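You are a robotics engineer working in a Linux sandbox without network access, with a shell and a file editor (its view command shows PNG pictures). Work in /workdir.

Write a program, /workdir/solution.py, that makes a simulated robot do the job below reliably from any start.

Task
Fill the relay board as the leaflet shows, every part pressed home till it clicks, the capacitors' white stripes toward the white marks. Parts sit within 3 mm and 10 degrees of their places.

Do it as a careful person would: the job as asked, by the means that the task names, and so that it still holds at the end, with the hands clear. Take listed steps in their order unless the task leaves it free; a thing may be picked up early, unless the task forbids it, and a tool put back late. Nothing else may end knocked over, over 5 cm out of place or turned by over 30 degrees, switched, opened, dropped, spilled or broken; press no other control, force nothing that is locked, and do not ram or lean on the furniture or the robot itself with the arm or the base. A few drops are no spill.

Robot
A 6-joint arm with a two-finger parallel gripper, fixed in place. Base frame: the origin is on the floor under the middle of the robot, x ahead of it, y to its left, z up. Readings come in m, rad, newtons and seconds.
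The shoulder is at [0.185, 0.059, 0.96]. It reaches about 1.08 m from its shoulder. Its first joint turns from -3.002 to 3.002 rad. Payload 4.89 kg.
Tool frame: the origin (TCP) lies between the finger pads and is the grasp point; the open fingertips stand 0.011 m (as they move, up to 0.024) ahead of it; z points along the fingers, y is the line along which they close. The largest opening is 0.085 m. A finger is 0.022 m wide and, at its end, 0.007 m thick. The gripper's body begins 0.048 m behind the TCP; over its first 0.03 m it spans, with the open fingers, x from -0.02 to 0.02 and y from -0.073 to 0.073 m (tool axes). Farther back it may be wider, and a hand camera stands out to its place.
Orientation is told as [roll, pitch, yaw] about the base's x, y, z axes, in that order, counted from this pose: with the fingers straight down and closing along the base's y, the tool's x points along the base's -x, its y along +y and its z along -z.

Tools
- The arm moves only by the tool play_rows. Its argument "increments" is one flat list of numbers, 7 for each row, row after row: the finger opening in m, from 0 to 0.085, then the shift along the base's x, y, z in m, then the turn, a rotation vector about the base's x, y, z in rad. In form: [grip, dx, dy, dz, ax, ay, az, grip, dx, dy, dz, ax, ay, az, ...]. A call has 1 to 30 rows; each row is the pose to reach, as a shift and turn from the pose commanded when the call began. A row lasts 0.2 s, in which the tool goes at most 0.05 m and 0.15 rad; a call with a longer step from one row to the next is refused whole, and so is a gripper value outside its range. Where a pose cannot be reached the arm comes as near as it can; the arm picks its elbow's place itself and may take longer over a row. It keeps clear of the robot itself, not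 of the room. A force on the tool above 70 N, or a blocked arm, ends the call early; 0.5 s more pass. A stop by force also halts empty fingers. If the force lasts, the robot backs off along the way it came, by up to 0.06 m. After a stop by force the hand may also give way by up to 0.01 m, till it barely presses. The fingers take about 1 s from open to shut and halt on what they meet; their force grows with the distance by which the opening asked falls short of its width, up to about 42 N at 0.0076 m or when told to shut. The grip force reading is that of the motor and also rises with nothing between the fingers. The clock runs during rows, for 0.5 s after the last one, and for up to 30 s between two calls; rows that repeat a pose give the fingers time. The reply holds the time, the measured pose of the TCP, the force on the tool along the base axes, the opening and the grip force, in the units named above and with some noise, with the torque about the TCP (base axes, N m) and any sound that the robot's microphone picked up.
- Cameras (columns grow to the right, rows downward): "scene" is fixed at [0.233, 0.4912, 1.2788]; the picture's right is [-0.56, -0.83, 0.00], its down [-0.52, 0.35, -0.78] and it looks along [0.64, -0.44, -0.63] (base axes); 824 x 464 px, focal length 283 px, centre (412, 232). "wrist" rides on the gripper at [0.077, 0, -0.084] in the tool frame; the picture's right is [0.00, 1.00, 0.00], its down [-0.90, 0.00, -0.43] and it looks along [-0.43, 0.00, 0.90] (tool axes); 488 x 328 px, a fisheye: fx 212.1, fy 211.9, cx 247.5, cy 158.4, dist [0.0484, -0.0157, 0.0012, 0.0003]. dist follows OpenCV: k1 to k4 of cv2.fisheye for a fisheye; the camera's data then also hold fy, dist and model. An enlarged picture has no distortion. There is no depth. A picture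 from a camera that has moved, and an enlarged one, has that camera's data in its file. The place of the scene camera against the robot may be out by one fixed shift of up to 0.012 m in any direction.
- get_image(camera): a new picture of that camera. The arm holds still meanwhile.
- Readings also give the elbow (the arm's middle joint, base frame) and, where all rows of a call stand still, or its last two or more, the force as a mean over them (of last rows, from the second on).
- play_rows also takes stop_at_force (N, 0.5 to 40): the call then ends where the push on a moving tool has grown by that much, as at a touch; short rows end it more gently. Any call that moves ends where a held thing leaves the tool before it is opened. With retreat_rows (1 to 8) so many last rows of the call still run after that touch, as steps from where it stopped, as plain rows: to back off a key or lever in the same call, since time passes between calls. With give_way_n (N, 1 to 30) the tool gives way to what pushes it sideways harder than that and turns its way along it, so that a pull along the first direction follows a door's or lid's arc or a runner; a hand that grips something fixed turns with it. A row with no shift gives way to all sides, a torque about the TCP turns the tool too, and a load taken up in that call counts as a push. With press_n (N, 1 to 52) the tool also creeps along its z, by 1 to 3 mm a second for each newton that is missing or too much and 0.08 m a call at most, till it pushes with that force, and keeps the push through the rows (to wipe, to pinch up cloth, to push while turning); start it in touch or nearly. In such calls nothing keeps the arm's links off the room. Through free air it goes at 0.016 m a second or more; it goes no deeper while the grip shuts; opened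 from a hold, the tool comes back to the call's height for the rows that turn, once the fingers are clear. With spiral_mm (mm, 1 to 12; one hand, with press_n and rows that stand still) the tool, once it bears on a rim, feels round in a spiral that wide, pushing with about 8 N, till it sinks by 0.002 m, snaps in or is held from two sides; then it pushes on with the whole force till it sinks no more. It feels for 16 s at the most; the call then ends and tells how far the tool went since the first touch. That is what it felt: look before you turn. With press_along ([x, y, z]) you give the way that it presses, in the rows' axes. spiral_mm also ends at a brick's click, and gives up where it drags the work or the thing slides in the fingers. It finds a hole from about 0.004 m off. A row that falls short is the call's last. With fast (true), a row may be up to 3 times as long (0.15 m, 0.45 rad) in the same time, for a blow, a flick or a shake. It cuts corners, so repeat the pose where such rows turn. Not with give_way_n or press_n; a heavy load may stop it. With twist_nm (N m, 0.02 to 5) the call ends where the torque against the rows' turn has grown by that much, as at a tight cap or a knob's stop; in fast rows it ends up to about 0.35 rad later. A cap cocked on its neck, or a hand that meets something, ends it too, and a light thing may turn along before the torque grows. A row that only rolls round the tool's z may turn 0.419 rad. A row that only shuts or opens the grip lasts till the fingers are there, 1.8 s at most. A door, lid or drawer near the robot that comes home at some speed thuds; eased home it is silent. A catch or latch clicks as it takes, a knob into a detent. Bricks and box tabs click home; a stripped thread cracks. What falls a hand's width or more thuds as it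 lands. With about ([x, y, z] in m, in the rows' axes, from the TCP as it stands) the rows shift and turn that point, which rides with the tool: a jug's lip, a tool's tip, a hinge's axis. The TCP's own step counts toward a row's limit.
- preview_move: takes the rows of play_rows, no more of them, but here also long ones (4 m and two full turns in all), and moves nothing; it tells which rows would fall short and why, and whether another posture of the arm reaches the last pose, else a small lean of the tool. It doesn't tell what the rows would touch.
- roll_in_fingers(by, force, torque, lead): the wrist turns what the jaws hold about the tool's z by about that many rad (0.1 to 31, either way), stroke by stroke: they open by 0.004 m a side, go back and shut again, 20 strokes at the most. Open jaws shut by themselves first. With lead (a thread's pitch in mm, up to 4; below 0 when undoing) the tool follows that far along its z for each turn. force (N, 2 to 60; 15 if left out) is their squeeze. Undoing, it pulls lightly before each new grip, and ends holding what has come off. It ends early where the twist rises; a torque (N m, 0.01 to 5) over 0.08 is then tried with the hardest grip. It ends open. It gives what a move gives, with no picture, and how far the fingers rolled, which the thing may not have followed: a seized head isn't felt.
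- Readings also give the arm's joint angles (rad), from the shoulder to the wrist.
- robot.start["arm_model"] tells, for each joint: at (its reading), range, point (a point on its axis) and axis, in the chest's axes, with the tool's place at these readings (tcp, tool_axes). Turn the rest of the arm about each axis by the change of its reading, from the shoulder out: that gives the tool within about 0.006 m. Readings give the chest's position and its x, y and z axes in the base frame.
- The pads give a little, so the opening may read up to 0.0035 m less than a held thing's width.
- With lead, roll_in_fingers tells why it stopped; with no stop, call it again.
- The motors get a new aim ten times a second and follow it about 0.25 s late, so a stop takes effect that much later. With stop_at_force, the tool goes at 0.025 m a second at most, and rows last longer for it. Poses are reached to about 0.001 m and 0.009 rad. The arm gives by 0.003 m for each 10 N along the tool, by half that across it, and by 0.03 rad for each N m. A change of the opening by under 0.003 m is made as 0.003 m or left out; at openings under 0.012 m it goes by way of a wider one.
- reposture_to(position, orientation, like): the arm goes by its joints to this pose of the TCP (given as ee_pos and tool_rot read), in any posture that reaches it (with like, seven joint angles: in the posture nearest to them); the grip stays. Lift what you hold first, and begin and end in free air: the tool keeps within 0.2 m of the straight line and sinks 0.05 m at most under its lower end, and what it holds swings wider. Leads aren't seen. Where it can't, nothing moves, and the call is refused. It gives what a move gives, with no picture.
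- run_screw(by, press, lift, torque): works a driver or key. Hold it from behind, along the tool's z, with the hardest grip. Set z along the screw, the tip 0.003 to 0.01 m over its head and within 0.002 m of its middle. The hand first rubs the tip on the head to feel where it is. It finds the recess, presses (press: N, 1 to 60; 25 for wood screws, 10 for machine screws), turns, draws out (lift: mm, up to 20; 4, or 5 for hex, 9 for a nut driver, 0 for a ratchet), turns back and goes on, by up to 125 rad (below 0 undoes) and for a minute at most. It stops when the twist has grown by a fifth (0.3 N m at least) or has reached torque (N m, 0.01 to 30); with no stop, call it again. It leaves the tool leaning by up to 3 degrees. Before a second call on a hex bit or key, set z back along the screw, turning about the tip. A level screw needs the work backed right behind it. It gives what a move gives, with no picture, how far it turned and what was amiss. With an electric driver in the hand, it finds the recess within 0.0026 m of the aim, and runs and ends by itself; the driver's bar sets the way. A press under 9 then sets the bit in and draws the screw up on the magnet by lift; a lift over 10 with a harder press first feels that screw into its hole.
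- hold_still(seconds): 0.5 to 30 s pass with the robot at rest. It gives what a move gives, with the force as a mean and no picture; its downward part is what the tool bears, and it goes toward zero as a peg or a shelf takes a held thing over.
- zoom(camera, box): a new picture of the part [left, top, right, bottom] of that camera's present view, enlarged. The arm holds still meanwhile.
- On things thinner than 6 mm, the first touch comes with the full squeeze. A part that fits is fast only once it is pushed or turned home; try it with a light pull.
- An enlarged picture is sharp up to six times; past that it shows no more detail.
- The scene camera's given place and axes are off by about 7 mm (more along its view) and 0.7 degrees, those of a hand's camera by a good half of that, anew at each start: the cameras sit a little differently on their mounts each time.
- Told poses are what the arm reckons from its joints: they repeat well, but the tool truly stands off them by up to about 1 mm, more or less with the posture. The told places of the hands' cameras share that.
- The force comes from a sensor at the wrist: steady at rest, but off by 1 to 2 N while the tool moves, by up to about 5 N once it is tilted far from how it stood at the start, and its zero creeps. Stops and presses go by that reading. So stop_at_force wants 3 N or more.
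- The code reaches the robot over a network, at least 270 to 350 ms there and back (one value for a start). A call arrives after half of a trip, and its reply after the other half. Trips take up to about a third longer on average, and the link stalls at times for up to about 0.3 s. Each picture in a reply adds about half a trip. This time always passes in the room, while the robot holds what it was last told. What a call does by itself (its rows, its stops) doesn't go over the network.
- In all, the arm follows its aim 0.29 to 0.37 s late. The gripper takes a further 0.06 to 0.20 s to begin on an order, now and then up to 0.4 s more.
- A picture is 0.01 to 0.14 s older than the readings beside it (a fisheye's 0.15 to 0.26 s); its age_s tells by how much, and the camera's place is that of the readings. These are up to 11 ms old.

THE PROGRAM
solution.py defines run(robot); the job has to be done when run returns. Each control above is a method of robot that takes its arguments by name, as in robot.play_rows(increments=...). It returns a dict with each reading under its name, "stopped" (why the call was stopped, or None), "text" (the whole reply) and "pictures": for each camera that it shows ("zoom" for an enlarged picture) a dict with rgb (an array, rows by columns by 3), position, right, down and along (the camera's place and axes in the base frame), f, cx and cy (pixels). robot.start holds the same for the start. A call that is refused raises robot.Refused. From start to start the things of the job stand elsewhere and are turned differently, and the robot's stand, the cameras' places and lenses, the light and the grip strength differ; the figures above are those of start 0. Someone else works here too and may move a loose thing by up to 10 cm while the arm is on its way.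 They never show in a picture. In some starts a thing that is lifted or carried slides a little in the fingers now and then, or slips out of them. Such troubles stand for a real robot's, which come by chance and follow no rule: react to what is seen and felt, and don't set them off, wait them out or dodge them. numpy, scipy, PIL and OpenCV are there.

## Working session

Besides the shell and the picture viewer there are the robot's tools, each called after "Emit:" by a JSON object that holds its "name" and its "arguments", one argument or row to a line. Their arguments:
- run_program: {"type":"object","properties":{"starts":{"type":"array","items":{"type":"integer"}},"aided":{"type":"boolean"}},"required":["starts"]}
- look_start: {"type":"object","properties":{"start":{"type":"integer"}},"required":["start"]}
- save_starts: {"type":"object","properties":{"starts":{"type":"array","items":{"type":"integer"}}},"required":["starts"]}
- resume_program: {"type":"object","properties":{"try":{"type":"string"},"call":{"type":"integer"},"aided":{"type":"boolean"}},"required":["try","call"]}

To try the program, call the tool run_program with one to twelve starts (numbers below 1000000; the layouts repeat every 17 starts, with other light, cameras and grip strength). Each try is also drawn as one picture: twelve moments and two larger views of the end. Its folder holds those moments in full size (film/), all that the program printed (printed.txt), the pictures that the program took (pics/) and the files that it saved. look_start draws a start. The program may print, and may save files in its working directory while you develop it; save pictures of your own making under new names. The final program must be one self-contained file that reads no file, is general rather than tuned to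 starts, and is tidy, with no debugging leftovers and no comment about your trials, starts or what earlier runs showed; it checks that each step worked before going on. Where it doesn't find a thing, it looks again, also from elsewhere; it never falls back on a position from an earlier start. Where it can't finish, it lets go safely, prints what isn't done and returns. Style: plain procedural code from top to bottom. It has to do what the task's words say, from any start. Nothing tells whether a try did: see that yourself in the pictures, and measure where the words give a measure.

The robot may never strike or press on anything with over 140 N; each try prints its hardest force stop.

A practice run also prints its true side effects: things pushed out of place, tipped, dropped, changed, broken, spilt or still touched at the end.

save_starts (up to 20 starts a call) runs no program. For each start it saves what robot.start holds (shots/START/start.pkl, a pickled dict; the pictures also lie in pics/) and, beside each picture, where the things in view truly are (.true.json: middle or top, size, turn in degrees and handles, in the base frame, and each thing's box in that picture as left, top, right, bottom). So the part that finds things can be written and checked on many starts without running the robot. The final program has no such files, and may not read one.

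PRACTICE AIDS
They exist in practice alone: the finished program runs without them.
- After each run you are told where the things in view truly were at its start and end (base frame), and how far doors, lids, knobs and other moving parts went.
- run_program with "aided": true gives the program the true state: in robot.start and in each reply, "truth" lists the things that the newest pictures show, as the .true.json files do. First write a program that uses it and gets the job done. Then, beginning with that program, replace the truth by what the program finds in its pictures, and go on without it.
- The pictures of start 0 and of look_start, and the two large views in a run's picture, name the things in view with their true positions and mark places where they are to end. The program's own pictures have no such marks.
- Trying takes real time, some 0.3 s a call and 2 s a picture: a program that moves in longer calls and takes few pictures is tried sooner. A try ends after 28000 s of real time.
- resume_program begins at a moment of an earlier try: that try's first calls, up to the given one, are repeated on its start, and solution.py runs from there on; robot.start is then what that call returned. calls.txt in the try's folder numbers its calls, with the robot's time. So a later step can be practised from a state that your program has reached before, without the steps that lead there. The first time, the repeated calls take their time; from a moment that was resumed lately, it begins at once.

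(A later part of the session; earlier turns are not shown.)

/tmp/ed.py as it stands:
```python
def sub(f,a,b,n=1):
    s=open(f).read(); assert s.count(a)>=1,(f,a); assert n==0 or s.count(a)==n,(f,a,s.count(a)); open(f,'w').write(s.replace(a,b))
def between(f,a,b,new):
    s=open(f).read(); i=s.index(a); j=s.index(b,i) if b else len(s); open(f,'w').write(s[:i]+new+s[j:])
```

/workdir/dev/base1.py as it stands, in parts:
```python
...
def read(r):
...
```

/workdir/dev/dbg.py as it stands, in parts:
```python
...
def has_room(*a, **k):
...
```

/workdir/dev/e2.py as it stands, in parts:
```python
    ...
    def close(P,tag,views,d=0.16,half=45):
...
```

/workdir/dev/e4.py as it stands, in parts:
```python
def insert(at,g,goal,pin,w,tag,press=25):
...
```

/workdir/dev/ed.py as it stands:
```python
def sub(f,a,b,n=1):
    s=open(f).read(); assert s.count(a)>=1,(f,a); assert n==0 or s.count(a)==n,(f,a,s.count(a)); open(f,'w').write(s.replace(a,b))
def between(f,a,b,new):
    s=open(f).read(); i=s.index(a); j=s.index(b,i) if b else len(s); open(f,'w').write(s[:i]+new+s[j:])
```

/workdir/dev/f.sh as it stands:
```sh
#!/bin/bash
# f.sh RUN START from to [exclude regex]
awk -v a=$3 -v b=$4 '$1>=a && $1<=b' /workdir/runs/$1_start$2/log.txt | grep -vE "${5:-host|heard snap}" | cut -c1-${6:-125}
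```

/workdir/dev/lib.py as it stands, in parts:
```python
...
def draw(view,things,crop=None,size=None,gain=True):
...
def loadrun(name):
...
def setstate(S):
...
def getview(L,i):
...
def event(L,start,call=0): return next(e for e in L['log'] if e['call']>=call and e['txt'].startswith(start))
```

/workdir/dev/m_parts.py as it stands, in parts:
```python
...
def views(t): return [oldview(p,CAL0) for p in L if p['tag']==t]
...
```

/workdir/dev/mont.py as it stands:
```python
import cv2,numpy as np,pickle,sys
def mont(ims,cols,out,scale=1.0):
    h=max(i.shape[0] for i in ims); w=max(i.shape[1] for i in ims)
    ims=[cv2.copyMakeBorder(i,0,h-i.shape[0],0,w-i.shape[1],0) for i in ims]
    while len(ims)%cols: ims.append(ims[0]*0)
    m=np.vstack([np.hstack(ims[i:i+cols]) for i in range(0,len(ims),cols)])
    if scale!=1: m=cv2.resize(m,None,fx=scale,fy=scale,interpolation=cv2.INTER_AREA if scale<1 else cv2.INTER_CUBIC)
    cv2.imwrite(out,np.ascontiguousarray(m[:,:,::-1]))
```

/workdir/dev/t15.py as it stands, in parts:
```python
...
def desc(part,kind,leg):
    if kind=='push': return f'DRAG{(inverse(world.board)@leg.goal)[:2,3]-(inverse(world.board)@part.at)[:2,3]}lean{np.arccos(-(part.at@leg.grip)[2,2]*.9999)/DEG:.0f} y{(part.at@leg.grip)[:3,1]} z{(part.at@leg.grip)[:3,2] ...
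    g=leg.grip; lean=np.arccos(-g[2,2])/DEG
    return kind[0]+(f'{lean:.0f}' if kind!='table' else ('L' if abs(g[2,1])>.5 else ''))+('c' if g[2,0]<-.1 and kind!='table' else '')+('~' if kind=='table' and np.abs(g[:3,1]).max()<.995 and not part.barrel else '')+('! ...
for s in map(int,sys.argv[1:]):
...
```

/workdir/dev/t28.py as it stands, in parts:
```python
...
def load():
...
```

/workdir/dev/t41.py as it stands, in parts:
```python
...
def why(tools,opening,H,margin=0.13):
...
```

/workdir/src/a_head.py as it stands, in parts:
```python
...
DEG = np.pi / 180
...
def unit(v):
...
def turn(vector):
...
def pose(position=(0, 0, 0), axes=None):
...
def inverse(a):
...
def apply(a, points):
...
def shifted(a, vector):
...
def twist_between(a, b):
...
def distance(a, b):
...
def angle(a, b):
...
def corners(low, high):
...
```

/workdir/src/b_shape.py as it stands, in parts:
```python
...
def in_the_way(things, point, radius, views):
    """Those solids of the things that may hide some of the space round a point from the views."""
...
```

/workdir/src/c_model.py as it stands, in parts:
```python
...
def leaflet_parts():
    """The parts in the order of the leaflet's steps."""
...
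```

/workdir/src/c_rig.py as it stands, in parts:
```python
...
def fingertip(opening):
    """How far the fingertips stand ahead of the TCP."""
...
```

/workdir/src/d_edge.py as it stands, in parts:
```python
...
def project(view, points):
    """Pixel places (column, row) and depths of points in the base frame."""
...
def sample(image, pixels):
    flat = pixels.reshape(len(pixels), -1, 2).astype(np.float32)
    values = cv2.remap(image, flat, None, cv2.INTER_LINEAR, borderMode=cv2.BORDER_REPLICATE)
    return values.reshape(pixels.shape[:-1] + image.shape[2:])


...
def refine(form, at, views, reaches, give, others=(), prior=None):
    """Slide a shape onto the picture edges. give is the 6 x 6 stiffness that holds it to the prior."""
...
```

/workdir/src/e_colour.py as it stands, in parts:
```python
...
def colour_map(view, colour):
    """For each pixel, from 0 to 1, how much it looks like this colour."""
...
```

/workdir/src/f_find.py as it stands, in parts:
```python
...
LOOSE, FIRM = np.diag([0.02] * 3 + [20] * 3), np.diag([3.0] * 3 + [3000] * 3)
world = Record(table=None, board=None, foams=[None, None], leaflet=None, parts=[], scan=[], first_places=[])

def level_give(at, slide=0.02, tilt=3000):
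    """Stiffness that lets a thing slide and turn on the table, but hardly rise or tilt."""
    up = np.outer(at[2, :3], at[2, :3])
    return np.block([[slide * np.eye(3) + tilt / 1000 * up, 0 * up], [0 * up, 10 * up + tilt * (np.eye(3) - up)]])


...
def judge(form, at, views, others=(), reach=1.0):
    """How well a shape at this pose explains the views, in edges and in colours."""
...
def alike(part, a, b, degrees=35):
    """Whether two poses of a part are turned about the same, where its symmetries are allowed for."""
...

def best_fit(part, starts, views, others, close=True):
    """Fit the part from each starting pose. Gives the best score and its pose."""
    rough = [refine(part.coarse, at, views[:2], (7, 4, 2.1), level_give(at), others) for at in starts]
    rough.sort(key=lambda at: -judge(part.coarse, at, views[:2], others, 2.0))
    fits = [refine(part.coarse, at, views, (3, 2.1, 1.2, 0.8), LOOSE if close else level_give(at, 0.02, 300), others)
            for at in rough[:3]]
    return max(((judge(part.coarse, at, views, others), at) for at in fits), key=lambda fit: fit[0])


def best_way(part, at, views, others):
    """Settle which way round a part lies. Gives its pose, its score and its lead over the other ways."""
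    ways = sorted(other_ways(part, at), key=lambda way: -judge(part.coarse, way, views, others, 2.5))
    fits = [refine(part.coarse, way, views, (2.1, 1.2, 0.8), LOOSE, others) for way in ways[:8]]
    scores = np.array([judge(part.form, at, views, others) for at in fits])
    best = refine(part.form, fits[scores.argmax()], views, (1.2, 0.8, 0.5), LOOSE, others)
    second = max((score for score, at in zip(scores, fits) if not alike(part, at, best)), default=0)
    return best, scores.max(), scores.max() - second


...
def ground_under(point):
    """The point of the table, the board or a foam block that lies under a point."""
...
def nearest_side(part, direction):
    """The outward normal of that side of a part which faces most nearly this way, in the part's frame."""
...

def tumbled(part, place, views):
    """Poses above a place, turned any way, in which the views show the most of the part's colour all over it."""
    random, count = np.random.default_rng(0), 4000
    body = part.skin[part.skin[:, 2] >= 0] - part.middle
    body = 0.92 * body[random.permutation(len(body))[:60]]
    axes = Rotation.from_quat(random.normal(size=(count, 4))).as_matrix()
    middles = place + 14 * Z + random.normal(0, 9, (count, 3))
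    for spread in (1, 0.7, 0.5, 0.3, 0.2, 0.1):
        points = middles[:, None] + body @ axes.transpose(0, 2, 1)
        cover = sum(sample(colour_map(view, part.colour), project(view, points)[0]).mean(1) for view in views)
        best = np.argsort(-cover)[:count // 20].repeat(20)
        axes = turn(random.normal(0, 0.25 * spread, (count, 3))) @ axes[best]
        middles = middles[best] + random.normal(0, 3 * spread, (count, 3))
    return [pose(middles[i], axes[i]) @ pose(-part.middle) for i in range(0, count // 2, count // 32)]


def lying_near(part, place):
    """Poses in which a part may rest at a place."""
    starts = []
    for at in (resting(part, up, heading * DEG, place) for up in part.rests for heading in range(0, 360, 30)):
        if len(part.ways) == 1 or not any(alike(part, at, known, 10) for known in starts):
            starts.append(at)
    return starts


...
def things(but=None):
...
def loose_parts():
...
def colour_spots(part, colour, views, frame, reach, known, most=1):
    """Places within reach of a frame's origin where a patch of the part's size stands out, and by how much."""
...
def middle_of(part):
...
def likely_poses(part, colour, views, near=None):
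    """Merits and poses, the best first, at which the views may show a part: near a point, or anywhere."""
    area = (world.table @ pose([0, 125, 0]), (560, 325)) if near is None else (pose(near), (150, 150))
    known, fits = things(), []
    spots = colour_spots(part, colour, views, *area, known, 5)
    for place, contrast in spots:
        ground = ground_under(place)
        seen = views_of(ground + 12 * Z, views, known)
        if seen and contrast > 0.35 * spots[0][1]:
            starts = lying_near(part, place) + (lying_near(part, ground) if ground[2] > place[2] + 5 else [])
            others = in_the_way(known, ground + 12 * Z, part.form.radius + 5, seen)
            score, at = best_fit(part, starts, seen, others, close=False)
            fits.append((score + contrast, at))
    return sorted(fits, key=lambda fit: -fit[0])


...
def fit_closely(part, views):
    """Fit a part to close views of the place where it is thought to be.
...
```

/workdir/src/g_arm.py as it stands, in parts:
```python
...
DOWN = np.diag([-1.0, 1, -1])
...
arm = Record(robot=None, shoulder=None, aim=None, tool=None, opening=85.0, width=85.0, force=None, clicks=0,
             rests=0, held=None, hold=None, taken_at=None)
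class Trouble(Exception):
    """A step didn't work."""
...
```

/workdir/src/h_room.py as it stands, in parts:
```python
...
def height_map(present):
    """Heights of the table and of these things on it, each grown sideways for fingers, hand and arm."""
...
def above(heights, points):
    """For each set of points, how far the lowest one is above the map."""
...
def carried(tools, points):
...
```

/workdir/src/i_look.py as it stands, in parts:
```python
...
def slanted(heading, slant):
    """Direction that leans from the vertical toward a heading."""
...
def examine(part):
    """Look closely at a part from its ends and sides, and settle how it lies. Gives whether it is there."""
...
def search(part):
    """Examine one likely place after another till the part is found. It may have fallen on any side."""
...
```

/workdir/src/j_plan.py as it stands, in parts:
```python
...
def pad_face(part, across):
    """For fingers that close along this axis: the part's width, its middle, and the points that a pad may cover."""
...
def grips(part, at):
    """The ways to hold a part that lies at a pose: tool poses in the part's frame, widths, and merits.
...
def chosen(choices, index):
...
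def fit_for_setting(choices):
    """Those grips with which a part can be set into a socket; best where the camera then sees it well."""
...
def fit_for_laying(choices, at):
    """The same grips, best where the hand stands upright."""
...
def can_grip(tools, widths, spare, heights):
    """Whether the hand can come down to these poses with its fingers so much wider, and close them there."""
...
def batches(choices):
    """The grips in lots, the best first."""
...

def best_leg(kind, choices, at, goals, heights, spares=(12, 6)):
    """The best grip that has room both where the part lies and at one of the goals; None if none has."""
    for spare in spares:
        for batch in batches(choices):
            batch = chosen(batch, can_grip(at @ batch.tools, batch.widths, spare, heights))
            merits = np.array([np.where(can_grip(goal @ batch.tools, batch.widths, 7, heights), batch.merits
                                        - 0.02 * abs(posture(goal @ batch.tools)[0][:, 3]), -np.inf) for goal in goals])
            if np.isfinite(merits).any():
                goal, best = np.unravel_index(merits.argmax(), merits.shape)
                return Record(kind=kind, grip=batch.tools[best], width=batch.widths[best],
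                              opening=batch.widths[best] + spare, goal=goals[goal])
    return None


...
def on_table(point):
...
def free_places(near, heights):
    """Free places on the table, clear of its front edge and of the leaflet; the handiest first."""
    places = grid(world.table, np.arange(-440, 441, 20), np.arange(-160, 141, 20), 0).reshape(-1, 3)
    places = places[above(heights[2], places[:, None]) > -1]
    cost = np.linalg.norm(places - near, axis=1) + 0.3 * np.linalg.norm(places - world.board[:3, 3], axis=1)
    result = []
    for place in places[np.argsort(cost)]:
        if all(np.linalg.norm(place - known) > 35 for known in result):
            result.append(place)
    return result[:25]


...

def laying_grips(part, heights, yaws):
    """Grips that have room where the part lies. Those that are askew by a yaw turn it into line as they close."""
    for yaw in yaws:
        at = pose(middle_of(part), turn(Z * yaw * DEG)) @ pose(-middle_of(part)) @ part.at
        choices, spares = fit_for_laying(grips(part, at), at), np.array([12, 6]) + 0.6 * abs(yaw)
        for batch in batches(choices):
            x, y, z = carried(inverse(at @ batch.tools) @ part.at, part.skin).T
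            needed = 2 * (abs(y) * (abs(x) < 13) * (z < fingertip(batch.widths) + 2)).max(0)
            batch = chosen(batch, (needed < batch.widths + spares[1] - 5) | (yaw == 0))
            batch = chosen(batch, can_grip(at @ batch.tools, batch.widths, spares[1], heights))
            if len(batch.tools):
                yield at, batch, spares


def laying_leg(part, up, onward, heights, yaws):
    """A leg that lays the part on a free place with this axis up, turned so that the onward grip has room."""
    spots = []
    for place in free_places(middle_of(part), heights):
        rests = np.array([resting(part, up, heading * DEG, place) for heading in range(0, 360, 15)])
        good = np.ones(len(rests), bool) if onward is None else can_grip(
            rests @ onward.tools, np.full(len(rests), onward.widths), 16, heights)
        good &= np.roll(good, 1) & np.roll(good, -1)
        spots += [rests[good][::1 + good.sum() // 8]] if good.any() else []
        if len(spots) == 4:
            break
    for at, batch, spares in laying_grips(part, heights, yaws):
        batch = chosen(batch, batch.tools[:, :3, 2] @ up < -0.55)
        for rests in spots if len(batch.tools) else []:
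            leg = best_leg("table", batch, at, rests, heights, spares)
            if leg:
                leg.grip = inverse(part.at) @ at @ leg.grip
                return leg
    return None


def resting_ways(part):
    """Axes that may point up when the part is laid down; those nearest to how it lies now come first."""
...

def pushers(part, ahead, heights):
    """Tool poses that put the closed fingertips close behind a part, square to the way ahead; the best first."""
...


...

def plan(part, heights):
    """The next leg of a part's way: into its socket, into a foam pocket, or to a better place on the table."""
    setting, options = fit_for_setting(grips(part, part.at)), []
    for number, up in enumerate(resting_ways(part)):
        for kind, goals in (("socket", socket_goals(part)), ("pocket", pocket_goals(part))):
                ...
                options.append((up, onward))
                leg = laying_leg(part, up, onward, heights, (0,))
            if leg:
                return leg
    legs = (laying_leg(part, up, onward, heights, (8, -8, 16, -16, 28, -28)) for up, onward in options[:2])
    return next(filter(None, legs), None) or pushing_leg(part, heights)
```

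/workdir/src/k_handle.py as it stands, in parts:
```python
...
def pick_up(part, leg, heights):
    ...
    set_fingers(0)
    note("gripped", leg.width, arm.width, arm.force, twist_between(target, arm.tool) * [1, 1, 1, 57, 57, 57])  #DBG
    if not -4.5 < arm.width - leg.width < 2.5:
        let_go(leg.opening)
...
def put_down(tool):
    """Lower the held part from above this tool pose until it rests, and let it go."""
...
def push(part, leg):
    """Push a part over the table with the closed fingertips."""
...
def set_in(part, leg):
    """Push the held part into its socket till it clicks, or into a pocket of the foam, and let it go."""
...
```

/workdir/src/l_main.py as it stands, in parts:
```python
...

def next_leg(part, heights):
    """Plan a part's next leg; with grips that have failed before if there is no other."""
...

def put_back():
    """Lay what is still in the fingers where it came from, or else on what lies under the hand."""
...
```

View /workdir/runs/017_start5/film/04_160s.png

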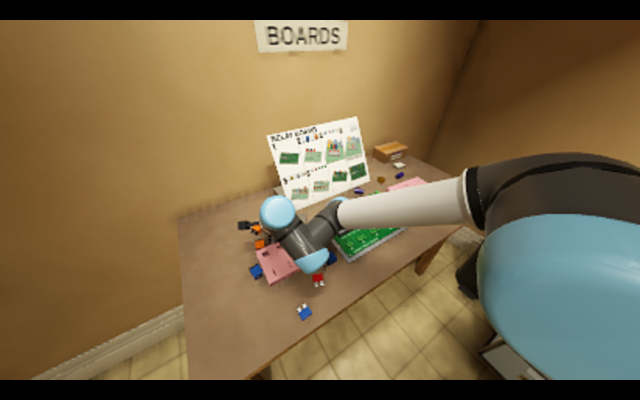

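```bash
cd /workdir; export OMP_NUM_THREADS=1 OPENBLAS_NUM_THREADS=1; cat > dev/t44.py <<'EOF'
from t4 import *
def note(*a,**k): pass
s,i=5,4
world.board,world.leaflet,world.foams,ats=pickle.load(open(f'dev/world{s}.pkl','rb')); world.table=world.board; world.parts=leaflet_parts()
for k,(p,at) in enumerate(zip(world.parts,ats)): p.at=at if k==i else None
p=world.parts[i]; H=height_map(things(but=p)); HP=height_map(things()); m=middle_of(p)
print(plan(p,H))
A=np.array([(h,-l,sp) for h in range(-45,46,3) for l in range(24,63,3) for sp in range(0,360,10)])
T0=np.tile(pose(),(len(A),1,1)); T0[:,:3,:3]=Rotation.from_euler('ZYZ',A,degrees=True).as_matrix()@DOWN
tips=carried(T0,corners([-11,-7.5,fingertip(0)],[11,7.5,fingertip(0)]))
for margin in (.13,.0):
  for dy in (40,30,20,10,0,-10,-20,-30):
    row=[]
    for dx in (-30,-20,-10,0,10,20,30,40):
        T=T0.copy(); T[:,:3,3]=np.r_[m[:2]+[dx,dy],world.table[2,3]+3]-tips.mean(1)*(X+Y)-tips.min(1)*Z
        row.append(f'{has_room(T,0,H,0,margin).sum():4d}/{has_room(T,0,HP,0,margin).sum():<4d}')
    print(margin,dy,*row)
EOF
python3 dev/t44.py
```

```text
namespace(kind='push', grip=array([[-0.12,  0.71, -0.7 , 21.46],
       [ 0.63, -0.48, -0.6 , -9.73],
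       [-0.76, -0.52, -0.39, 42.72],
       [ 0.  ,  0.  ,  0.  ,  1.  ]]), opening=0, goal=array([[  -0.  ,   -0.68,   -0.73, 1038.93],
       [  -0.  ,    0.73,   -0.68,  386.45],
       [   1.  ,    0.  ,   -0.  ,  744.98],
       [   0.  ,    0.  ,    0.  ,    1.  ]]))
0.13 40 3880/3880 2825/2825 1987/1987 1242/1242  686/686   256/256    50/49      0/0   
0.13 30 3446/3446 2423/2423 1614/1595 1003/686   537/266   210/133    31/30      0/0   
0.13 20 3133/3133 2117/2029 1277/435   731/0     354/0     113/0      15/6       0/0   
0.13 10 2979/2979 1929/1554 1053/0     473/0     183/0      44/0       2/0       0/0   
0.13 0 2774/2774 1713/1297  917/0     386/0     107/0       9/0       0/0       0/0   
0.13 -10 2521/2521 1502/871   758/0     268/0      59/0       1/0       0/0       0/0   
0.13 -20 1973/1973 1240/1240  563/132   211/0      34/0       0/0       0/0       0/0   
0.13 -30  980/980   616/616   355/355    98/40     13/0       0/0       0/0       0/0   
0.0 40 4546/4546 3337/3337 2429/2429 1587/1587  974/974   494/494   155/153    10/9   
0.0 30 3984/3984 2940/2940 2072/2045 1330/931   793/394   365/224   129/124    11/9   
0.0 20 3645/3645 2525/2401 1632/613   979/0     535/0     218/1      56/34      3/2   
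0.0 10 3390/3390 2292/1860 1326/0     648/0     280/0      93/0      21/0       0/0   
0.0 0 3176/3176 2046/1486 1131/0     517/0     163/0      30/0       1/0       0/0   
0.0 -10 2844/2844 1759/996   934/0     370/0      96/0       5/0       0/0       0/0   
0.0 -20 2251/2251 1437/1437  718/171   288/0      57/0       0/0       0/0       0/0   
0.0 -30 1149/1149  766/766   447/447   147/62     25/1       0/0       0/0       0/0   
```

```bash
cd /workdir; export OMP_NUM_THREADS=1 OPENBLAS_NUM_THREADS=1; cat > /tmp/e.py <<'EOF'
exec(open('/workdir/dev/ed.py').read())
between('src/j_plan.py','def pushers(','def plan(','''def tips_down():
    """Tool poses, leaning and spun every way, at which the closed fingertips rest on the origin."""
    angles = [(heading, lean, spin) for lean in (0, 15, 30, 38, 44, 50, 56) for spin in range(0, 360, 15)
              for heading in range(0, 360, 5 if lean > 15 else 30 if lean else 360)]
    tools = np.tile(pose(), (len(angles), 1, 1))
    tools[:, :3, :3] = Rotation.from_euler("ZYZ", angles, degrees=True).as_matrix() @ DOWN
    tips = carried(tools, corners([-11, -7.5, fingertip(0)], [11, 7.5, fingertip(0)]))
    lowest = tips[..., 2:] < tips[..., 2:].min(1, keepdims=True) + 4
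    tools[:, :3, 3] = -(tips * lowest).sum(1) / lowest.sum(1) * (X + Y) - tips.min(1) * Z
    return tools


def pusher(part, tools, shifts, heights, with_part):
    """The squarest of these tool poses that fits close behind a part and can follow it by the shifts, or None."""
    ahead, points = unit(shifts[0]), apply(part.at, part.skin)
    square = abs(np.cross(ahead, Z) @ tools[:, :3, :2]).max(1)
    tools = tools[np.argsort(2 * np.arccos(square.clip(0, 1)) + np.arccos(-tools[:, 2, 2].clip(-1, 1)))]
    tools = tools[np.unique(np.geomspace(1, len(tools), 300).astype(int)) - 1]
    tail = middle_of(part) + ahead * ((points - middle_of(part)) @ ahead).min()
    for share in (0, 0.35, 0.7):
        tail[2] = points[:, 2].min() + 2.5 + share * (np.ptp(points[:, 2]) - 2.5)
        for gap in (5, 10, 15, 22, 30, 40):
            free = pose(tail - gap * ahead) @ tools
            free = free[has_room(free, 0, with_part, margin=0.05)]
            free = free[has_room(pose(45 * Z) @ free, 0, with_part, 9, 0.05)]
            for shift in shifts[::2]:
                free = free[has_room(pose(shift) @ free, 0, heights, margin=0.05)]
            if len(free):
                return free[0]
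    return None


def pushing_leg(part, heights, anyhow=False):
    """A leg that pushes the part over the table to where it can be gripped, or, if anyhow, just somewhere else."""
    choices, with_part, tools = grips(part, part.at), height_map(things()), tips_down()
    choices = chosen(choices, np.random.default_rng(0).permutation(len(choices.tools))[:400])
    tools = tools[has_room(pose(middle_of(part) + 12 * Z) @ tools, 0, heights, margin=0.05)]
    core = apply(part.at, 0.6 * part.skin + 0.4 * part.middle)
    for far in (35, 70, 110, 150) if len(tools) else ():
        for heading in sorted(range(-180, 180, 15), key=abs):
            shifts = np.outer(np.arange(5, far + 11, 5), turn(Z * heading * DEG) @ -world.table[:3, 1])
            if above(heights[0], core + shifts[:, None]).min() < -3.5 or not on_table(middle_of(part) + shifts[-1]):
                continue
            if anyhow or np.all([can_grip(shifted(part.at, s) @ choices.tools, choices.widths, 12, heights)
                                 for s in shifts[[-1, -4]]], 0).sum() > 5:
                tool = pusher(part, tools, shifts, heights, with_part)
                if tool is not None:
                    return Record(kind="push", grip=inverse(part.at) @ tool, opening=0,
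                                  goal=shifted(part.at, shifts[-3]))
    return None


''')
sub('src/j_plan.py','''def laying_leg(part, up, onward, heights, yaws):
    """A leg that lays the part on a free place with this axis up, turned so that the onward grip has room."""
    spots = []
    for place in free_places(middle_of(part), heights):''','''def laying_leg(part, up, onward, places, heights, yaws):
    """A leg that lays the part on one of the places with this axis up, turned so that the onward grip has room."""
    spots = []
    for place in places:''')
sub('src/j_plan.py','''    setting, options = fit_for_setting(grips(part, part.at)), []
''','''    setting, places, options = fit_for_setting(grips(part, part.at)), free_places(middle_of(part), heights), []
''')
sub('src/j_plan.py','laying_leg(part, up, onward, heights, (0,))','laying_leg(part, up, onward, places, heights, (0,))')
sub('src/j_plan.py','''    legs = (laying_leg(part, up, onward, heights, (8, -8, 16, -16, 28, -28)) for up, onward in options[:2])''',
'''    yaws = 8, -8, 16, -16, 26, -26, 36, -36
    legs = (laying_leg(part, up, onward, places, heights, yaws) for up, onward in options[:2])''')
sub('src/j_plan.py','return result[:25]','return result')
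sub('src/j_plan.py','for place in places:\n        rests','for place in places[:25]:\n        rests')
between('src/l_main.py','def next_leg(','def put_back(','''def make_room(part):
    """Lay the nearest loose neighbour of a part somewhere else. Gives whether there was one."""
    for other in sorted(loose_parts(), key=lambda other: distance(other.at, part.at)):
        if other is not part and distance(other.at, part.at) < 220 and examine(other):
            heights = height_map(things(but=other))
            places = [p for p in free_places(middle_of(other), heights) if np.linalg.norm(p - middle_of(part)) > 260]
            leg = laying_leg(other, resting_ways(other)[0], None, places, heights, (0, 8, -8))
            if leg:
                note("LEG", other.name, "aside", 0.0, False, 0.0)  #DBG
                pick_up(other, leg, heights)
                put_down(leg.goal @ inverse(arm.hold))
                return True
    return False


def take_leg(part, leg, heights):
    """Move a part by one leg of its way. A grip that fails is noted."""
    note("LEG", part.name, leg.kind, np.arccos(-leg.grip[2, 2]) / DEG, leg.grip[2, 0] < -0.1, leg.opening - getattr(leg, "width", 0))  #DBG
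    grip = part.at @ leg.grip
    try:
        if leg.kind == "push":
            push(part, leg)
        else:
            pick_up(part, leg, heights)
            if leg.kind == "table":
                put_down(leg.goal @ inverse(arm.hold))
            else:
                set_in(part, leg)
    except Trouble:
        part.bad_grips += [grip] * (part.at is not None)
        raise


def fit_part(part):
    """Take a part from where it lies to its socket, by as many legs as that needs."""
    leg = None
    for _ in range(7):
        if not (leg and leg.kind == "pocket") and (part.at is None or not examine(part)):
            search(part)
        heights = height_map(things(but=part))
        leg = plan(part, heights)
        if leg is None and part.bad_grips:
            part.bad_grips = []
            leg = plan(part, heights)
        if leg is None and make_room(part):
            continue
        leg = leg or pushing_leg(part, heights, anyhow=True)
        if leg is None:
            raise Trouble("there is no room for a grip")
        take_leg(part, leg, heights)
        if part.home:
            return
    raise Trouble("no way to its socket was found")


''')
EOF
python3 /tmp/e.py; python3 dev/t15.py 5 6 9; cat > dev/t44.py <<'EOF'
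from t4 import *
def note(*a,**k): pass
def desc(part,leg):
    if leg is None: return None
    t=part.at@leg.grip
    return f'{leg.kind} shift{(leg.goal-part.at)[:2,3]} lean{np.arccos(-t[2,2]*.9999)/DEG:.0f} x{t[:3,0]} y{t[:3,1]} z{t[:3,2]} tip{apply(t,[0,0,fingertip(0)])-middle_of(part)}'
for s,i,clear in ((5,4,0),(5,4,1),(6,8,0),(9,15,0)):
    world.board,world.leaflet,world.foams,ats=pickle.load(open(f'dev/world{s}.pkl','rb')); world.table=world.board; world.parts=leaflet_parts()
    for k,(p,at) in enumerate(zip(world.parts,ats)): p.at=at if k==i or k>i and not clear else None
    p=world.parts[i]; H=height_map(things(but=p))
    for anyhow in (False,True):
        t0=time.time(); print(s,clear,anyhow,desc(p,pushing_leg(p,H,anyhow)),round(time.time()-t0))
EOF
python3 dev/t44.py
```

```text
5 tL>s50 tL>s50 s55 s55 FAIL:yellow fuse(6s) s55! s45c s50 s0 t>s50 s55 s55 p55>s0 s0 s0 s45 s45 s50 14s
6 s50 s55 t>s50 t>s50 tL>s50 tL>s50 s45c t>s50 DRAG[-33.81  -9.06]lean38 y[0.8  0.41 0.44] z[ 0.56 -0.26 -0.79] tip[ 15.92 -35.11  16.26]>s30c(6s) s55 s50 s50 p55>s0 s0 s0 tL!>s45c s45 t>p55>s0(4s) 22s
9 s55 t>s50 tL>s50 tL!>s50 s55 tL>s50 s55 s55 s30 t>s50 s50 tL>s55c(4s) t>p50>s0(5s) s0 s0 DRAG[ -0. 110.]lean15 y[-0.01 -0.99 -0.13] z[-0.22  0.13 -0.97] tip[-33.54  -0.05   7.3 ]>t>s45(13s) s45 s45 29s
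5 0 False None 2
5 0 True push shift[ 17.46 -30.33] lean44 x[-0.51 -0.84 -0.18] y[-0.56  0.48 -0.67] z[ 0.65 -0.24 -0.72] tip[-15.18  30.11   4.98] 2
5 1 False None 3
5 1 True push shift[-17.46  30.33] lean44 x[-0.26 -0.97 -0.  ] y[-0.69  0.19 -0.69] z[ 0.67 -0.18 -0.72] tip[ 18.44 -24.37   7.74] 1
6 0 False push shift[-9.04 33.81] lean38 x[-0.21  0.88 -0.44] y[0.8  0.41 0.44] z[ 0.56 -0.26 -0.79] tip[ 15.92 -35.11  16.26] 1
6 0 True push shift[-17.49  30.32] lean44 x[-0.29  0.74 -0.6 ] y[0.74 0.57 0.35] z[ 0.6  -0.35 -0.72] tip[ 25.46 -32.86  17.43] 1
9 0 False push shift[110.    -0.52] lean15 x[-0.97 -0.    0.26] y[-0.  1.  0.] z[-0.26  0.   -0.97] tip[-33.44   0.11   2.12] 6
9 0 True push shift[-35.     0.17] lean1 x[ 1. -0. -0.] y[-0. -1. -0.] z[ 0. -0. -1.] tip[25.76 -0.12 -0.74] 3
```

```bash
cd /workdir; export OMP_NUM_THREADS=1 OPENBLAS_NUM_THREADS=1; cat > dev/t45.py <<'EOF'
from t4 import *
from t41 import why
def note(*a,**k): pass
for s,i,clear in ((6,8,0),(5,4,1)):
    world.board,world.leaflet,world.foams,ats=pickle.load(open(f'dev/world{s}.pkl','rb')); world.table=world.board; world.parts=leaflet_parts()
    for k,(p,at) in enumerate(zip(world.parts,ats)): p.at=at if k==i or k>i and not clear else None
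    p=world.parts[i]; H=height_map(things(but=p)); at0=p.at
    for d in ([0,0,0],[-17,30,0]):
      p.at=shifted(at0,d)
      for yaw in (0,8,-8,16,-16,26,-26,36,-36,45,-45):
        at = pose(middle_of(p), turn(Z * yaw * DEG)) @ pose(-middle_of(p)) @ p.at; G=grips(p,at)
        w=why(at@G.tools,G.widths+6+.6*abs(yaw),H); n=sum(len(b.tools) for _,b,_ in laying_grips(p,H,(yaw,)))
        if w['all'] or n: print(s,d,yaw,{k:int(v) for k,v in w.items()},n)
      print(plan(p,H) and plan(p,H).kind)
EOF
python3 dev/t45.py
```

```text
6 [0, 0, 0] -26 {'n': 1392, 'reach': 278, 'rf': 278, 'rfh': 146, 'rfl': 278, 'all': 146} 0
6 [0, 0, 0] -36 {'n': 1392, 'reach': 278, 'rf': 278, 'rfh': 278, 'rfl': 278, 'all': 278} 0
6 [0, 0, 0] -45 {'n': 1392, 'reach': 204, 'rf': 204, 'rfh': 204, 'rfl': 204, 'all': 204} 0
push
6 [-17, 30, 0] 0 {'n': 1392, 'reach': 140, 'rf': 140, 'rfh': 59, 'rfl': 140, 'all': 59} 58
6 [-17, 30, 0] 8 {'n': 1392, 'reach': 142, 'rf': 142, 'rfh': 3, 'rfl': 142, 'all': 3} 0
6 [-17, 30, 0] -8 {'n': 1392, 'reach': 139, 'rf': 139, 'rfh': 139, 'rfl': 139, 'all': 139} 13
6 [-17, 30, 0] -16 {'n': 1392, 'reach': 139, 'rf': 139, 'rfh': 139, 'rfl': 139, 'all': 139} 6
6 [-17, 30, 0] -26 {'n': 1392, 'reach': 278, 'rf': 278, 'rfh': 278, 'rfl': 278, 'all': 278} 0
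6 [-17, 30, 0] -36 {'n': 1392, 'reach': 278, 'rf': 278, 'rfh': 278, 'rfl': 278, 'all': 278} 0
6 [-17, 30, 0] -45 {'n': 1392, 'reach': 188, 'rf': 188, 'rfh': 188, 'rfl': 188, 'all': 188} 0
socket
None
5 [-17, 30, 0] 36 {'n': 3978, 'reach': 150, 'rf': 22, 'rfh': 18, 'rfl': 22, 'all': 18} 0
5 [-17, 30, 0] 45 {'n': 3978, 'reach': 111, 'rf': 28, 'rfh': 19, 'rfl': 28, 'all': 19} 0
5 [-17, 30, 0] -45 {'n': 3978, 'reach': 471, 'rf': 110, 'rfh': 75, 'rfl': 96, 'all': 75} 19
push
```

```bash
cd /workdir; export OMP_NUM_THREADS=1 OPENBLAS_NUM_THREADS=1; cat > /tmp/e.py <<'EOF'
exec(open('/workdir/dev/ed.py').read())
between('src/j_plan.py','def laying_grips(','def laying_leg(','''def laying_grips(part, heights, yaws):
    """Grips that have room where the part lies. Those that are askew by a yaw turn it into line as they close."""
    for yaw in yaws:
        at = pose(middle_of(part), turn(Z * yaw * DEG)) @ pose(-middle_of(part)) @ part.at
        for batch in batches(fit_for_laying(grips(part, at), at)):
            batch = chosen(batch, has_room(at @ batch.tools, batch.widths, heights))
            if yaw and len(batch.tools):
                x, y, z = carried(inverse(at @ batch.tools) @ part.at, part.skin).T
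                batch.widths = 2 * (abs(y) * (abs(x) < 13) * (z < fingertip(batch.widths) + 2)).max(0) + 2
                batch = chosen(batch, batch.widths < 76)
            batch = chosen(batch, can_grip(at @ batch.tools, batch.widths, 6, heights))
            if len(batch.tools):
                yield at, batch


''')
sub('src/j_plan.py','for at, batch, spares in laying_grips','for at, batch in laying_grips')
sub('src/j_plan.py','best_leg("table", batch, at, rests, heights, spares)','best_leg("table", batch, at, rests, heights)')
sub('src/j_plan.py','def best_leg(kind, choices, at, goals, heights, spares=(12, 6)):','def best_leg(kind, choices, at, goals, heights):')
sub('src/j_plan.py','for spare in spares:','for spare in (12, 6):')
sub('src/j_plan.py','''                return Record(kind=kind, grip=batch.tools[best], width=batch.widths[best],
                              opening=batch.widths[best] + spare, goal=goals[goal])''','''                return Record(kind=kind, grip=batch.tools[best], opening=min(batch.widths[best] + spare, 85),
                              goal=goals[goal])''')
sub('src/k_handle.py','''    note("gripped", leg.width, arm.width, arm.force, twist_between(target, arm.tool) * [1, 1, 1, 57, 57, 57])  #DBG
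    if not -4.5 < arm.width - leg.width < 2.5:''','''    width = pad_face(part, nearest_side(part, leg.grip[:3, 1]))[0]
    note("gripped", width, arm.width, arm.force, twist_between(target, arm.tool) * [1, 1, 1, 57, 57, 57])  #DBG
    if not -4.5 < arm.width - width < 2.5:''')
sub('src/l_main.py','leg.opening - getattr(leg, "width", 0))','float(leg.opening))')
between('src/j_plan.py','def pushing_leg(','def plan(','''def pushing_leg(part, heights, anyhow=False):
    """A leg that pushes the part to where it can be gripped, or, if anyhow, to where the hand has more room."""
    choices, with_part, tools = grips(part, part.at), height_map(things()), tips_down()
    choices = chosen(choices, np.random.default_rng(0).permutation(len(choices.tools))[:400])
    core, over = apply(part.at, 0.6 * part.skin + 0.4 * part.middle), middle_of(part) + 12 * Z
    near = tools[has_room(pose(over) @ tools, 0, heights, margin=0.05)]

    def room(shift):
        return has_room(pose(over + shift) @ tools[::7], 0, heights).sum()

    for far in (35, 70, 110, 150) if len(near) else ():
        for end in sorted((far * slanted(a * DEG, np.pi / 2) for a in range(0, 360, 15)), key=room, reverse=True):
            shifts = np.outer(np.arange(5, far + 11, 5), unit(end))
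            if above(heights[0], core + shifts[:, None]).min() < -3.5 or not on_table(over + shifts[-1]):
                continue
            good = [can_grip(shifted(part.at, s) @ choices.tools, choices.widths, 12, heights) for s in shifts[[-1, -4]]]
            if np.all(good, 0).sum() > 5 or anyhow and room(end) > room(0):
                tool = pusher(part, near, shifts, heights, with_part)
                if tool is not None:
                    return Record(kind="push", grip=inverse(part.at) @ tool, opening=0, goal=shifted(part.at, end))
    return None


''')
sub('dev/t15.py',"+('!' if leg.opening-leg.width<8 else '')","+('!' if leg.opening-pad_face(part,nearest_side(part,g[:3,1]))[0]<8 else '')")
EOF
python3 /tmp/e.py; python3 dev/t15.py 5 6 9; python3 dev/t44.py
```

```text
5 tL>s50 tL>s50 s55 s55 FAIL:yellow fuse(8s) s55! s45c s50 s0 t>s50 s55 s55 p55>s0 s0 s0 s45 s45 s50 16s
6 s50 s55 t>s50 t>s50 tL>s50 tL>s50 s45c t>s50 t~>s0 s55 s50 s50 p55>s0 s0 s0 tL!>s45c s45 t>p55>s0(4s) 18s
9 s55 t>s50 tL>s50 tL!>s50 s55 tL>s50 s55 s55 s30 t>s50 s50 tL>s55c t>p50>s0(4s) s0 s0 DRAG[ -0.52 110.  ]lean15 y[0.01 0.99 0.13] z[-0.22  0.13 -0.97] tip[-33.56  -0.16   7.31]>t>s45(21s) s45 s45 34s
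5 0 False None 3
5 0 True None 7
5 1 False None 4
5 1 True push shift[-17.5   30.31] lean44 x[-0.26 -0.97 -0.  ] y[-0.69  0.19 -0.69] z[ 0.67 -0.18 -0.72] tip[ 18.46 -24.34   7.76] 1
6 0 False push shift[-9.06 33.81] lean38 x[-0.21  0.88 -0.44] y[0.8  0.41 0.44] z[ 0.56 -0.26 -0.79] tip[ 15.93 -35.08  16.26] 1
6 0 True push shift[-17.5   30.31] lean44 x[-0.29  0.74 -0.6 ] y[0.74 0.57 0.35] z[ 0.6  -0.35 -0.72] tip[ 25.48 -32.86  17.43] 1
9 0 False push shift[110.   0.] lean15 x[-0.97 -0.    0.26] y[-0.  1.  0.] z[-0.26  0.   -0.97] tip[-33.47  -0.     2.13] 22
9 0 True push shift[35.  0.] lean15 x[ 0.97 -0.   -0.26] y[-0. -1.  0.] z[-0.26  0.   -0.97] tip[-33.47  -0.     2.13] 9
```

```bash
cd /workdir; export OMP_NUM_THREADS=1 OPENBLAS_NUM_THREADS=1; dev/f.sh 016 16 135 175 | cut -c1-120; python3 dev/ve.py 016 16:150r 16:156r 16:163r 16:339r
```

```text
136 gripped 29.00 29.30 [1.35 0.13 1.28] [-0.35 0.13 0.29 0.11 0.20 0.09]
138 stopped stopped in row 7: the held thing left the tool; the commanded pose is now the measured one
138 TROUBLE yellow fuse it slipped out of the fingers
145 suspect yellow fuse 1.31 [-186.79 -36.69 4.18]
150 examine yellow fuse 2 0.53 0.28 0.44
150 TROUBLE yellow fuse there is no room for a grip
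158 suspect yellow fuse 1.31 [-189.71 -36.55 13.69]
163 examine yellow fuse 2 0.56 0.19 0.34
165 examine yellow fuse 3 0.52 0.10 0.30
167 examine yellow fuse 4 0.46 0.11 0.28
[1.33 0.43 0.81]
16:150r ([0.608, 0.114, 0.754], 90.0, 90) [607.83 113.58 755.23] [ 0.61 -0.8   0.01]
[0.55 0.17 0.34]
16:156r ([0.608, 0.114, 0.754], 90.0, 90) [619.82 122.45 754.86] [-0.23  0.97 -0.06]
[0.55 0.17 0.34]
16:163r ([0.608, 0.114, 0.754], 90.0, 90) [619.82 122.45 754.86] [-0.23  0.97 -0.06]
[0.51 0.41 0.32]
16:339r ([0.608, 0.114, 0.754], 90.0, 90) [605.84 113.11 759.21] [ 0.17 -0.1   0.98]
```

```bash
cd /workdir; export OMP_NUM_THREADS=1 OPENBLAS_NUM_THREADS=1; cat > dev/t46.py <<'EOF'
from lib import *
L=loadrun('016_start16'); ims=[]
e=event(L,'examine',150); setstate(e['state']); p=world.parts[4]; V=[getview(L,i) for i in range(e['nviews']-2,e['nviews'])]; fit_closely(p,V); good=p.at
for c in (163,167,339):
    e=event(L,'examine',c); setstate(e['state']); n=int(e['txt'].split()[-4]); V=[getview(L,i) for i in range(e['nviews']-n,e['nviews'])]
    known=things(but=p); others=in_the_way(known, middle_of(p), p.form.radius + 10, V)
    ground=ground_under(middle_of(p)); place = ground_under((colour_spots(p, p.colour, V, pose(ground), (22, 22), known) or [(ground, 0)])[0][0])
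    g=refine(p.form,good,V,(2.1,1.2,.8),LOOSE,others); print(c,n,'truth score',judge(p.form,g,V,others),'mid',apply(good,p.middle),'place',place,ground)
    S=tumbled(p,np.r_[place[:2],ground[2]],V)
    print(np.array([[np.linalg.norm(apply(a-good,p.middle)),min(angle(a@w@pose(axes=turn(X*k*np.pi)),good) for w in p.ways for k in (0,1))/DEG] for a in S]).T.round())
    for v in V[:2]: ims.append(draw(v,[(p.coarse,g)],(apply(good,p.middle),40),250)); ims.append(cv2.resize(cv2.cvtColor((colour_map(v,'yellow')*255).astype(np.uint8),cv2.COLOR_GRAY2RGB),(250,250)))
mont(ims,4,'v/a.png')
EOF
python3 dev/t46.py
```

```text
163 2 truth score 1.3718088998674465 mid [613.83 113.56 755.26] place [613.52 113.21 740.47] [613.75 122.44 758.47]
[[ 5.  5.  4.  3.  3.  4.  3.  4.  5.  4.  4.  4.  3.  4.  3.  3.]
 [49. 54. 49. 19. 49. 43. 48. 27. 38. 38. 42. 43. 22. 33. 17. 29.]]
167 4 truth score 1.3677820312809779 mid [613.83 113.56 755.26] place [614.22 112.56 740.47] [614.45 124.79 758.47]
[[ 5.  4.  5.  5.  4.  3.  5.  4.  5.  4.  5.  4.  3.  5.  6.  5.]
 [48. 48. 40. 46. 41. 41. 44. 54. 48. 42. 45. 51. 40. 51. 50. 48.]]
339 2 truth score 1.3782388200532827 mid [613.83 113.56 755.26] place [618.03 114.78 740.47] [606.27 112.01 740.47]
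[[ 5.  4.  5.  4.  4.  4.  5.  5.  4.  6.  5.  3.  4.  5.  4.  4.]
 [23. 38. 48. 29. 41. 43. 50. 40. 45. 37. 47. 46. 47. 36. 39. 45.]]
```

View /workdir/v/a.png

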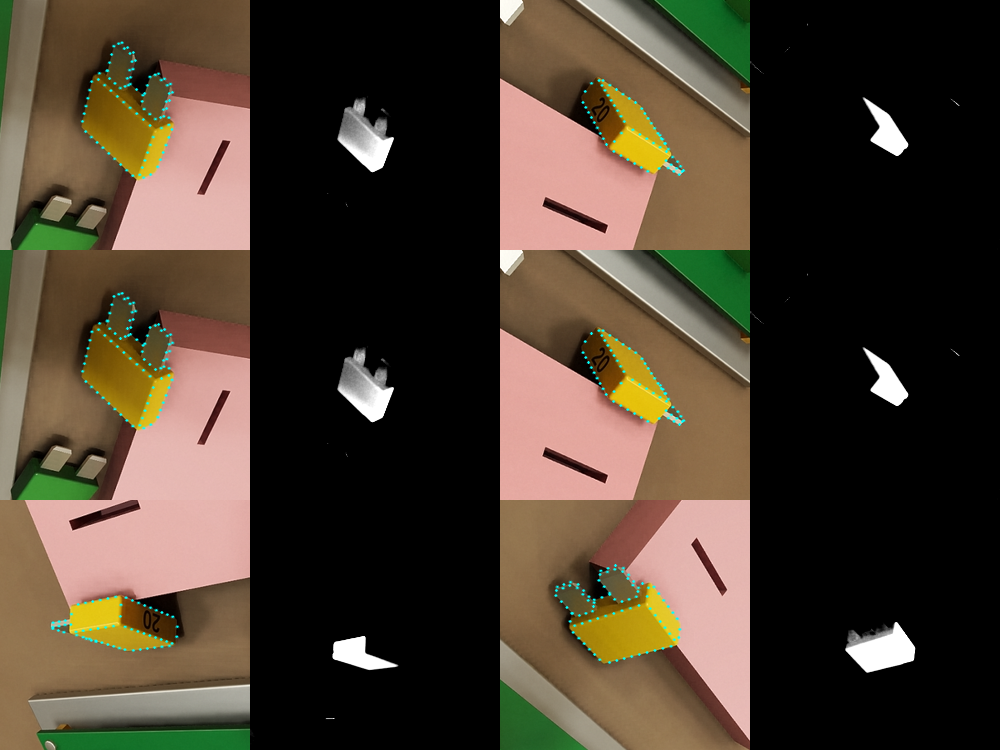

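```bash
cd /workdir; export OMP_NUM_THREADS=1 OPENBLAS_NUM_THREADS=1; cat > /tmp/e.py <<'EOF'
exec(open('/workdir/dev/ed.py').read())
between('src/f_find.py','def tumbled(','def lying_near(','''def tumbled(part, place, views, count=400):
    """Poses above a place, turned every way, each put where the views show the most of the part's colour on it."""
    random = np.random.default_rng(len(views))
    body = part.skin[part.skin[:, 2] >= 0] - part.middle
    axes = Rotation.from_quat(random.normal(size=(count, 4))).as_matrix()
    points = body[random.permutation(len(body))[:50]] @ axes.transpose(0, 2, 1)
    middles = np.tile(place + 14 * Z, (count, 1))
    for spread in (12, 8, 5, 3, 2):
        tries = middles + random.normal(0, spread, (16, count, 3)) * (np.arange(16) > 0)[:, None, None]
        cover = sum(sample(colour_map(view, part.colour), project(view, tries[:, :, None] + points)[0]).mean(2)
                    for view in views)
        middles = tries[cover.argmax(0), np.arange(count)]
    return [pose(middles[i], axes[i]) @ pose(-part.middle) for i in np.argsort(-cover.max(0))[:count // 4]]


''')
sub('src/d_edge.py','flat = pixels.reshape(len(pixels), -1, 2)','flat = pixels.reshape(len(pixels), -1, 2)')
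between('src/f_find.py','def best_fit(','def best_way(','''def best_fit(part, starts, views, others, tilts=(3000, 10)):
    """Fit the part from each starting pose, held level so stiffly at first and at last. Gives the best score and pose."""
    rough = [refine(part.coarse, at, views[:2], (7, 4, 2.1), level_give(at, tilts[0]), others) for at in starts]
    rough.sort(key=lambda at: -judge(part.coarse, at, views[:2], others, 2.0))
    fits = [refine(part.coarse, at, views, (3, 2.1, 1.2, 0.8), level_give(at, tilts[1]), others)
            for at in rough[:3 + len(starts) // 20]]
    return max(((judge(part.coarse, at, views, others), at) for at in fits), key=lambda fit: fit[0])


''')
sub('src/f_find.py','def level_give(at, slide=0.02, tilt=3000):','def level_give(at, tilt=3000):')
sub('src/f_find.py','slide * np.eye(3) + tilt / 1000 * up','0.02 * np.eye(3) + tilt / 1000 * up')
sub('src/f_find.py','close=False','tilts=(3000, 300)')
EOF
python3 /tmp/e.py; grep -n "level_give(" src/*.py | cut -c1-150; cat > dev/t47.py <<'EOF'
# success of the tumbled search alone on recorded good examines
from lib import *
def trial(p,V,good,tag):
    known=things(but=p); others=in_the_way(known, middle_of(p), p.form.radius + 10, V); ground=ground_under(middle_of(p)); t0=time.time()
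    S=tumbled(p,ground+[5,-5,0],V); t1=time.time(); sc,at=best_fit(p,S,V,others,(10,10)); at,sc,lead=best_way(p,at,V,others)
    ok=np.linalg.norm(apply(at-good,p.middle))<2 and (alike(p,at,good,8) or p.barrel and abs(at[:3,2]@good[:3,2])>.99)
    print(tag,p.name,'OK' if ok else 'BAD',f'{sc:.2f}/{judge(p.coarse,good,V,others):.2f} {t1-t0:.1f}+{time.time()-t1:.1f}s',end=' | ',flush=True)
L=loadrun('016_start16')
e=event(L,'examine',150); setstate(e['state']); p=world.parts[4]; V=[getview(L,i) for i in range(e['nviews']-2,e['nviews'])]
good=pickle.load(open('v/good.pkl','rb'))
for c in (150,163,165,167,339):
    e=event(L,'examine',c); setstate(e['state']); n=int(e['txt'].split()[-4]); V=[getview(L,i) for i in range(e['nviews']-n,e['nviews'])]; trial(p,V,good,c)
for s in map(int,sys.argv[1:]):
    L=loadrun(f'016_start{s}'); done=set(); print()
    for e in L['log']:
        if e['txt'].startswith('examine') and float(e['txt'].split()[-3])>.8:
            setstate(e['state']); p=next(p for p in world.parts if p.at is not None and np.allclose(p.at,e['at']))
            if p.name in done: continue
            done.add(p.name); n=int(e['txt'].split()[-4]); trial(p,[getview(L,i) for i in range(e['nviews']-n,e['nviews'])],p.at,'')
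EOF
git stash list >/dev/null 2>&1; python3 - <<'EOF'
import sys; sys.path.insert(0,'/workdir/dev')
from lib import *
L=loadrun('016_start16'); e=event(L,'examine',150); setstate(e['state']); p=world.parts[4]; V=[getview(L,i) for i in range(e['nviews']-2,e['nviews'])]
others=in_the_way(things(but=p), middle_of(p), 40, V); S=tumbled(p,ground_under(middle_of(p)),V,1200); sc,at=best_fit(p,S,V,others,(10,10)); at,sc,lead=best_way(p,at,V,others); print(sc,apply(at,p.middle)); pickle.dump(at,open('v/good.pkl','wb'))
EOF
python3 dev/t47.py 4 10
```

```text
src/f_find.py:7:def level_give(at, tilt=3000):
src/f_find.py:83:    rough = [refine(part.coarse, at, views[:2], (7, 4, 2.1), level_give(at, tilts[0]), others) for at in starts]
src/f_find.py:85:    fits = [refine(part.coarse, at, views, (3, 2.1, 1.2, 0.8), level_give(at, tilts[1]), others)
src/f_find.py:217:    fits = [refine(LEAFLET, at, views, (14, 9, 5, 3, 2), level_give(at)) for at in fits]
src/f_find.py:225:    world.foams[side] = refine(form, spot, views, (7, 4, 2.5, 1.5, 1), level_give(spot))
src/i_look.py:165:    moved = refine(BOARD, spot, views, (7, 5, 3, 2, 1.4), level_give(spot, tilt=1e6))Traceback (most recent call last):
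  File "<stdin>", line 4, in <module>
  File "/workdir/src/f_find.py", line 169, in tumbled
    cover = sum(sample(colour_map(view, part.colour), project(view, tries[:, :, None] + points)[0]).mean(2)
                for view in views)
  File "/workdir/src/f_find.py", line 169, in <genexpr>
    cover = sum(sample(colour_map(view, part.colour), project(view, tries[:, :, None] + points)[0]).mean(2)
                ~~~~~~^^^^^^^^^^^^^^^^^^^^^^^^^^^^^^^^^^^^^^^^^^^^^^^^^^^^^^^^^^^^^^^^^^^^^^^^^^^^^
  File "/workdir/src/d_edge.py", line 16, in sample
    values = cv2.remap(image, flat, None, cv2.INTER_LINEAR, borderMode=cv2.BORDER_REPLICATE)
cv2.error: OpenCV(4.12.0) /io/opencv/modules/imgproc/src/imgwarp.cpp:1713: error: (-215:Assertion failed) dst.cols < SHRT_MAX && dst.rows < SHRT_MAX && src.cols < SHRT_MAX && src.rows < SHRT_MAX in function 'remap'

Traceback (most recent call last):
  File "/workdir/dev/t47.py", line 10, in <module>
    good=pickle.load(open('v/good.pkl','rb'))
                     ~~~~^^^^^^^^^^^^^^^^^^^
FileNotFoundError: [Errno 2] No such file or directory: 'v/good.pkl'
```

```bash
cd /workdir; export OMP_NUM_THREADS=1 OPENBLAS_NUM_THREADS=1; python3 - <<'EOF'
import sys; sys.path.insert(0,'/workdir/dev')
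from lib import *
L=loadrun('016_start16'); e=event(L,'examine',150); setstate(e['state']); p=world.parts[4]; V=[getview(L,i) for i in range(e['nviews']-2,e['nviews'])]
others=in_the_way(things(but=p), middle_of(p), 40, V); S=tumbled(p,ground_under(middle_of(p)),V,600); sc,at=best_fit(p,S,V,others,(10,10)); at,sc,lead=best_way(p,at,V,others); print(sc,apply(at,p.middle)); pickle.dump(at,open('v/good.pkl','wb'))
EOF
python3 dev/t47.py 4 10
```

```text
1.332604079713326 [613.83 113.56 755.26]
150 yellow fuse OK 1.33/1.33 0.5+4.0s | 163 yellow fuse OK 1.37/1.32 0.4+3.4s | 165 yellow fuse OK 1.35/1.31 0.7+3.7s | 167 yellow fuse OK 1.37/1.33 0.8+4.5s | 339 yellow fuse OK 1.38/1.30 0.4+3.4s | 
 orange relay BAD 0.85/1.19 0.5+4.2s |  blue relay OK 1.39/1.40 0.3+4.1s |  yellow fuse BAD 0.58/1.31 0.4+3.3s |  green fuse BAD 0.75/1.28 0.3+3.1s |  red fuse OK 1.55/1.53 0.4+3.3s |  blue fuse BAD 0.66/1.41 0.4+3.4s |  fuse cover OK 1.31/1.18 0.4+3.8s |  heat sink OK 0.66/0.81 0.7+4.4s |  capacitor OK 1.26/1.23 0.3+4.3s |  timer BAD 0.71/1.23 0.4+3.9s |  red knob OK 1.80/1.63 0.4+3.0s |  white knob OK 1.34/1.23 0.4+3.1s |  2-way plug OK 1.29/1.34 0.4+3.6s |  3-way plug OK 1.43/1.37 0.5+3.8s |  4-way plug BAD 0.59/1.24 0.5+4.5s | 
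 orange relay BAD 0.61/1.25 0.5+4.5s |  blue relay OK 1.23/1.25 0.4+4.0s |  yellow fuse BAD 0.79/1.44 0.4+3.5s |  green fuse BAD 0.77/1.39 0.4+4.2s |  red fuse OK 1.44/1.45 0.4+3.3s |  blue fuse BAD 0.93/1.58 0.4+3.8s |  fuse cover BAD 0.60/1.09 0.4+4.3s |  heat sink BAD 0.47/1.04 0.4+5.0s |  capacitor OK 1.22/1.16 0.4+5.8s |  timer BAD 0.64/1.05 0.4+4.3s |  red knob OK 1.78/1.51 0.4+3.1s |  white knob OK 1.32/1.32 0.4+3.1s |  2-way plug OK 1.35/1.21 0.4+4.2s |  3-way plug BAD 0.87/1.37 0.4+4.6s |  4-way plug BAD 0.75/1.38 0.5+4.4s | 
```

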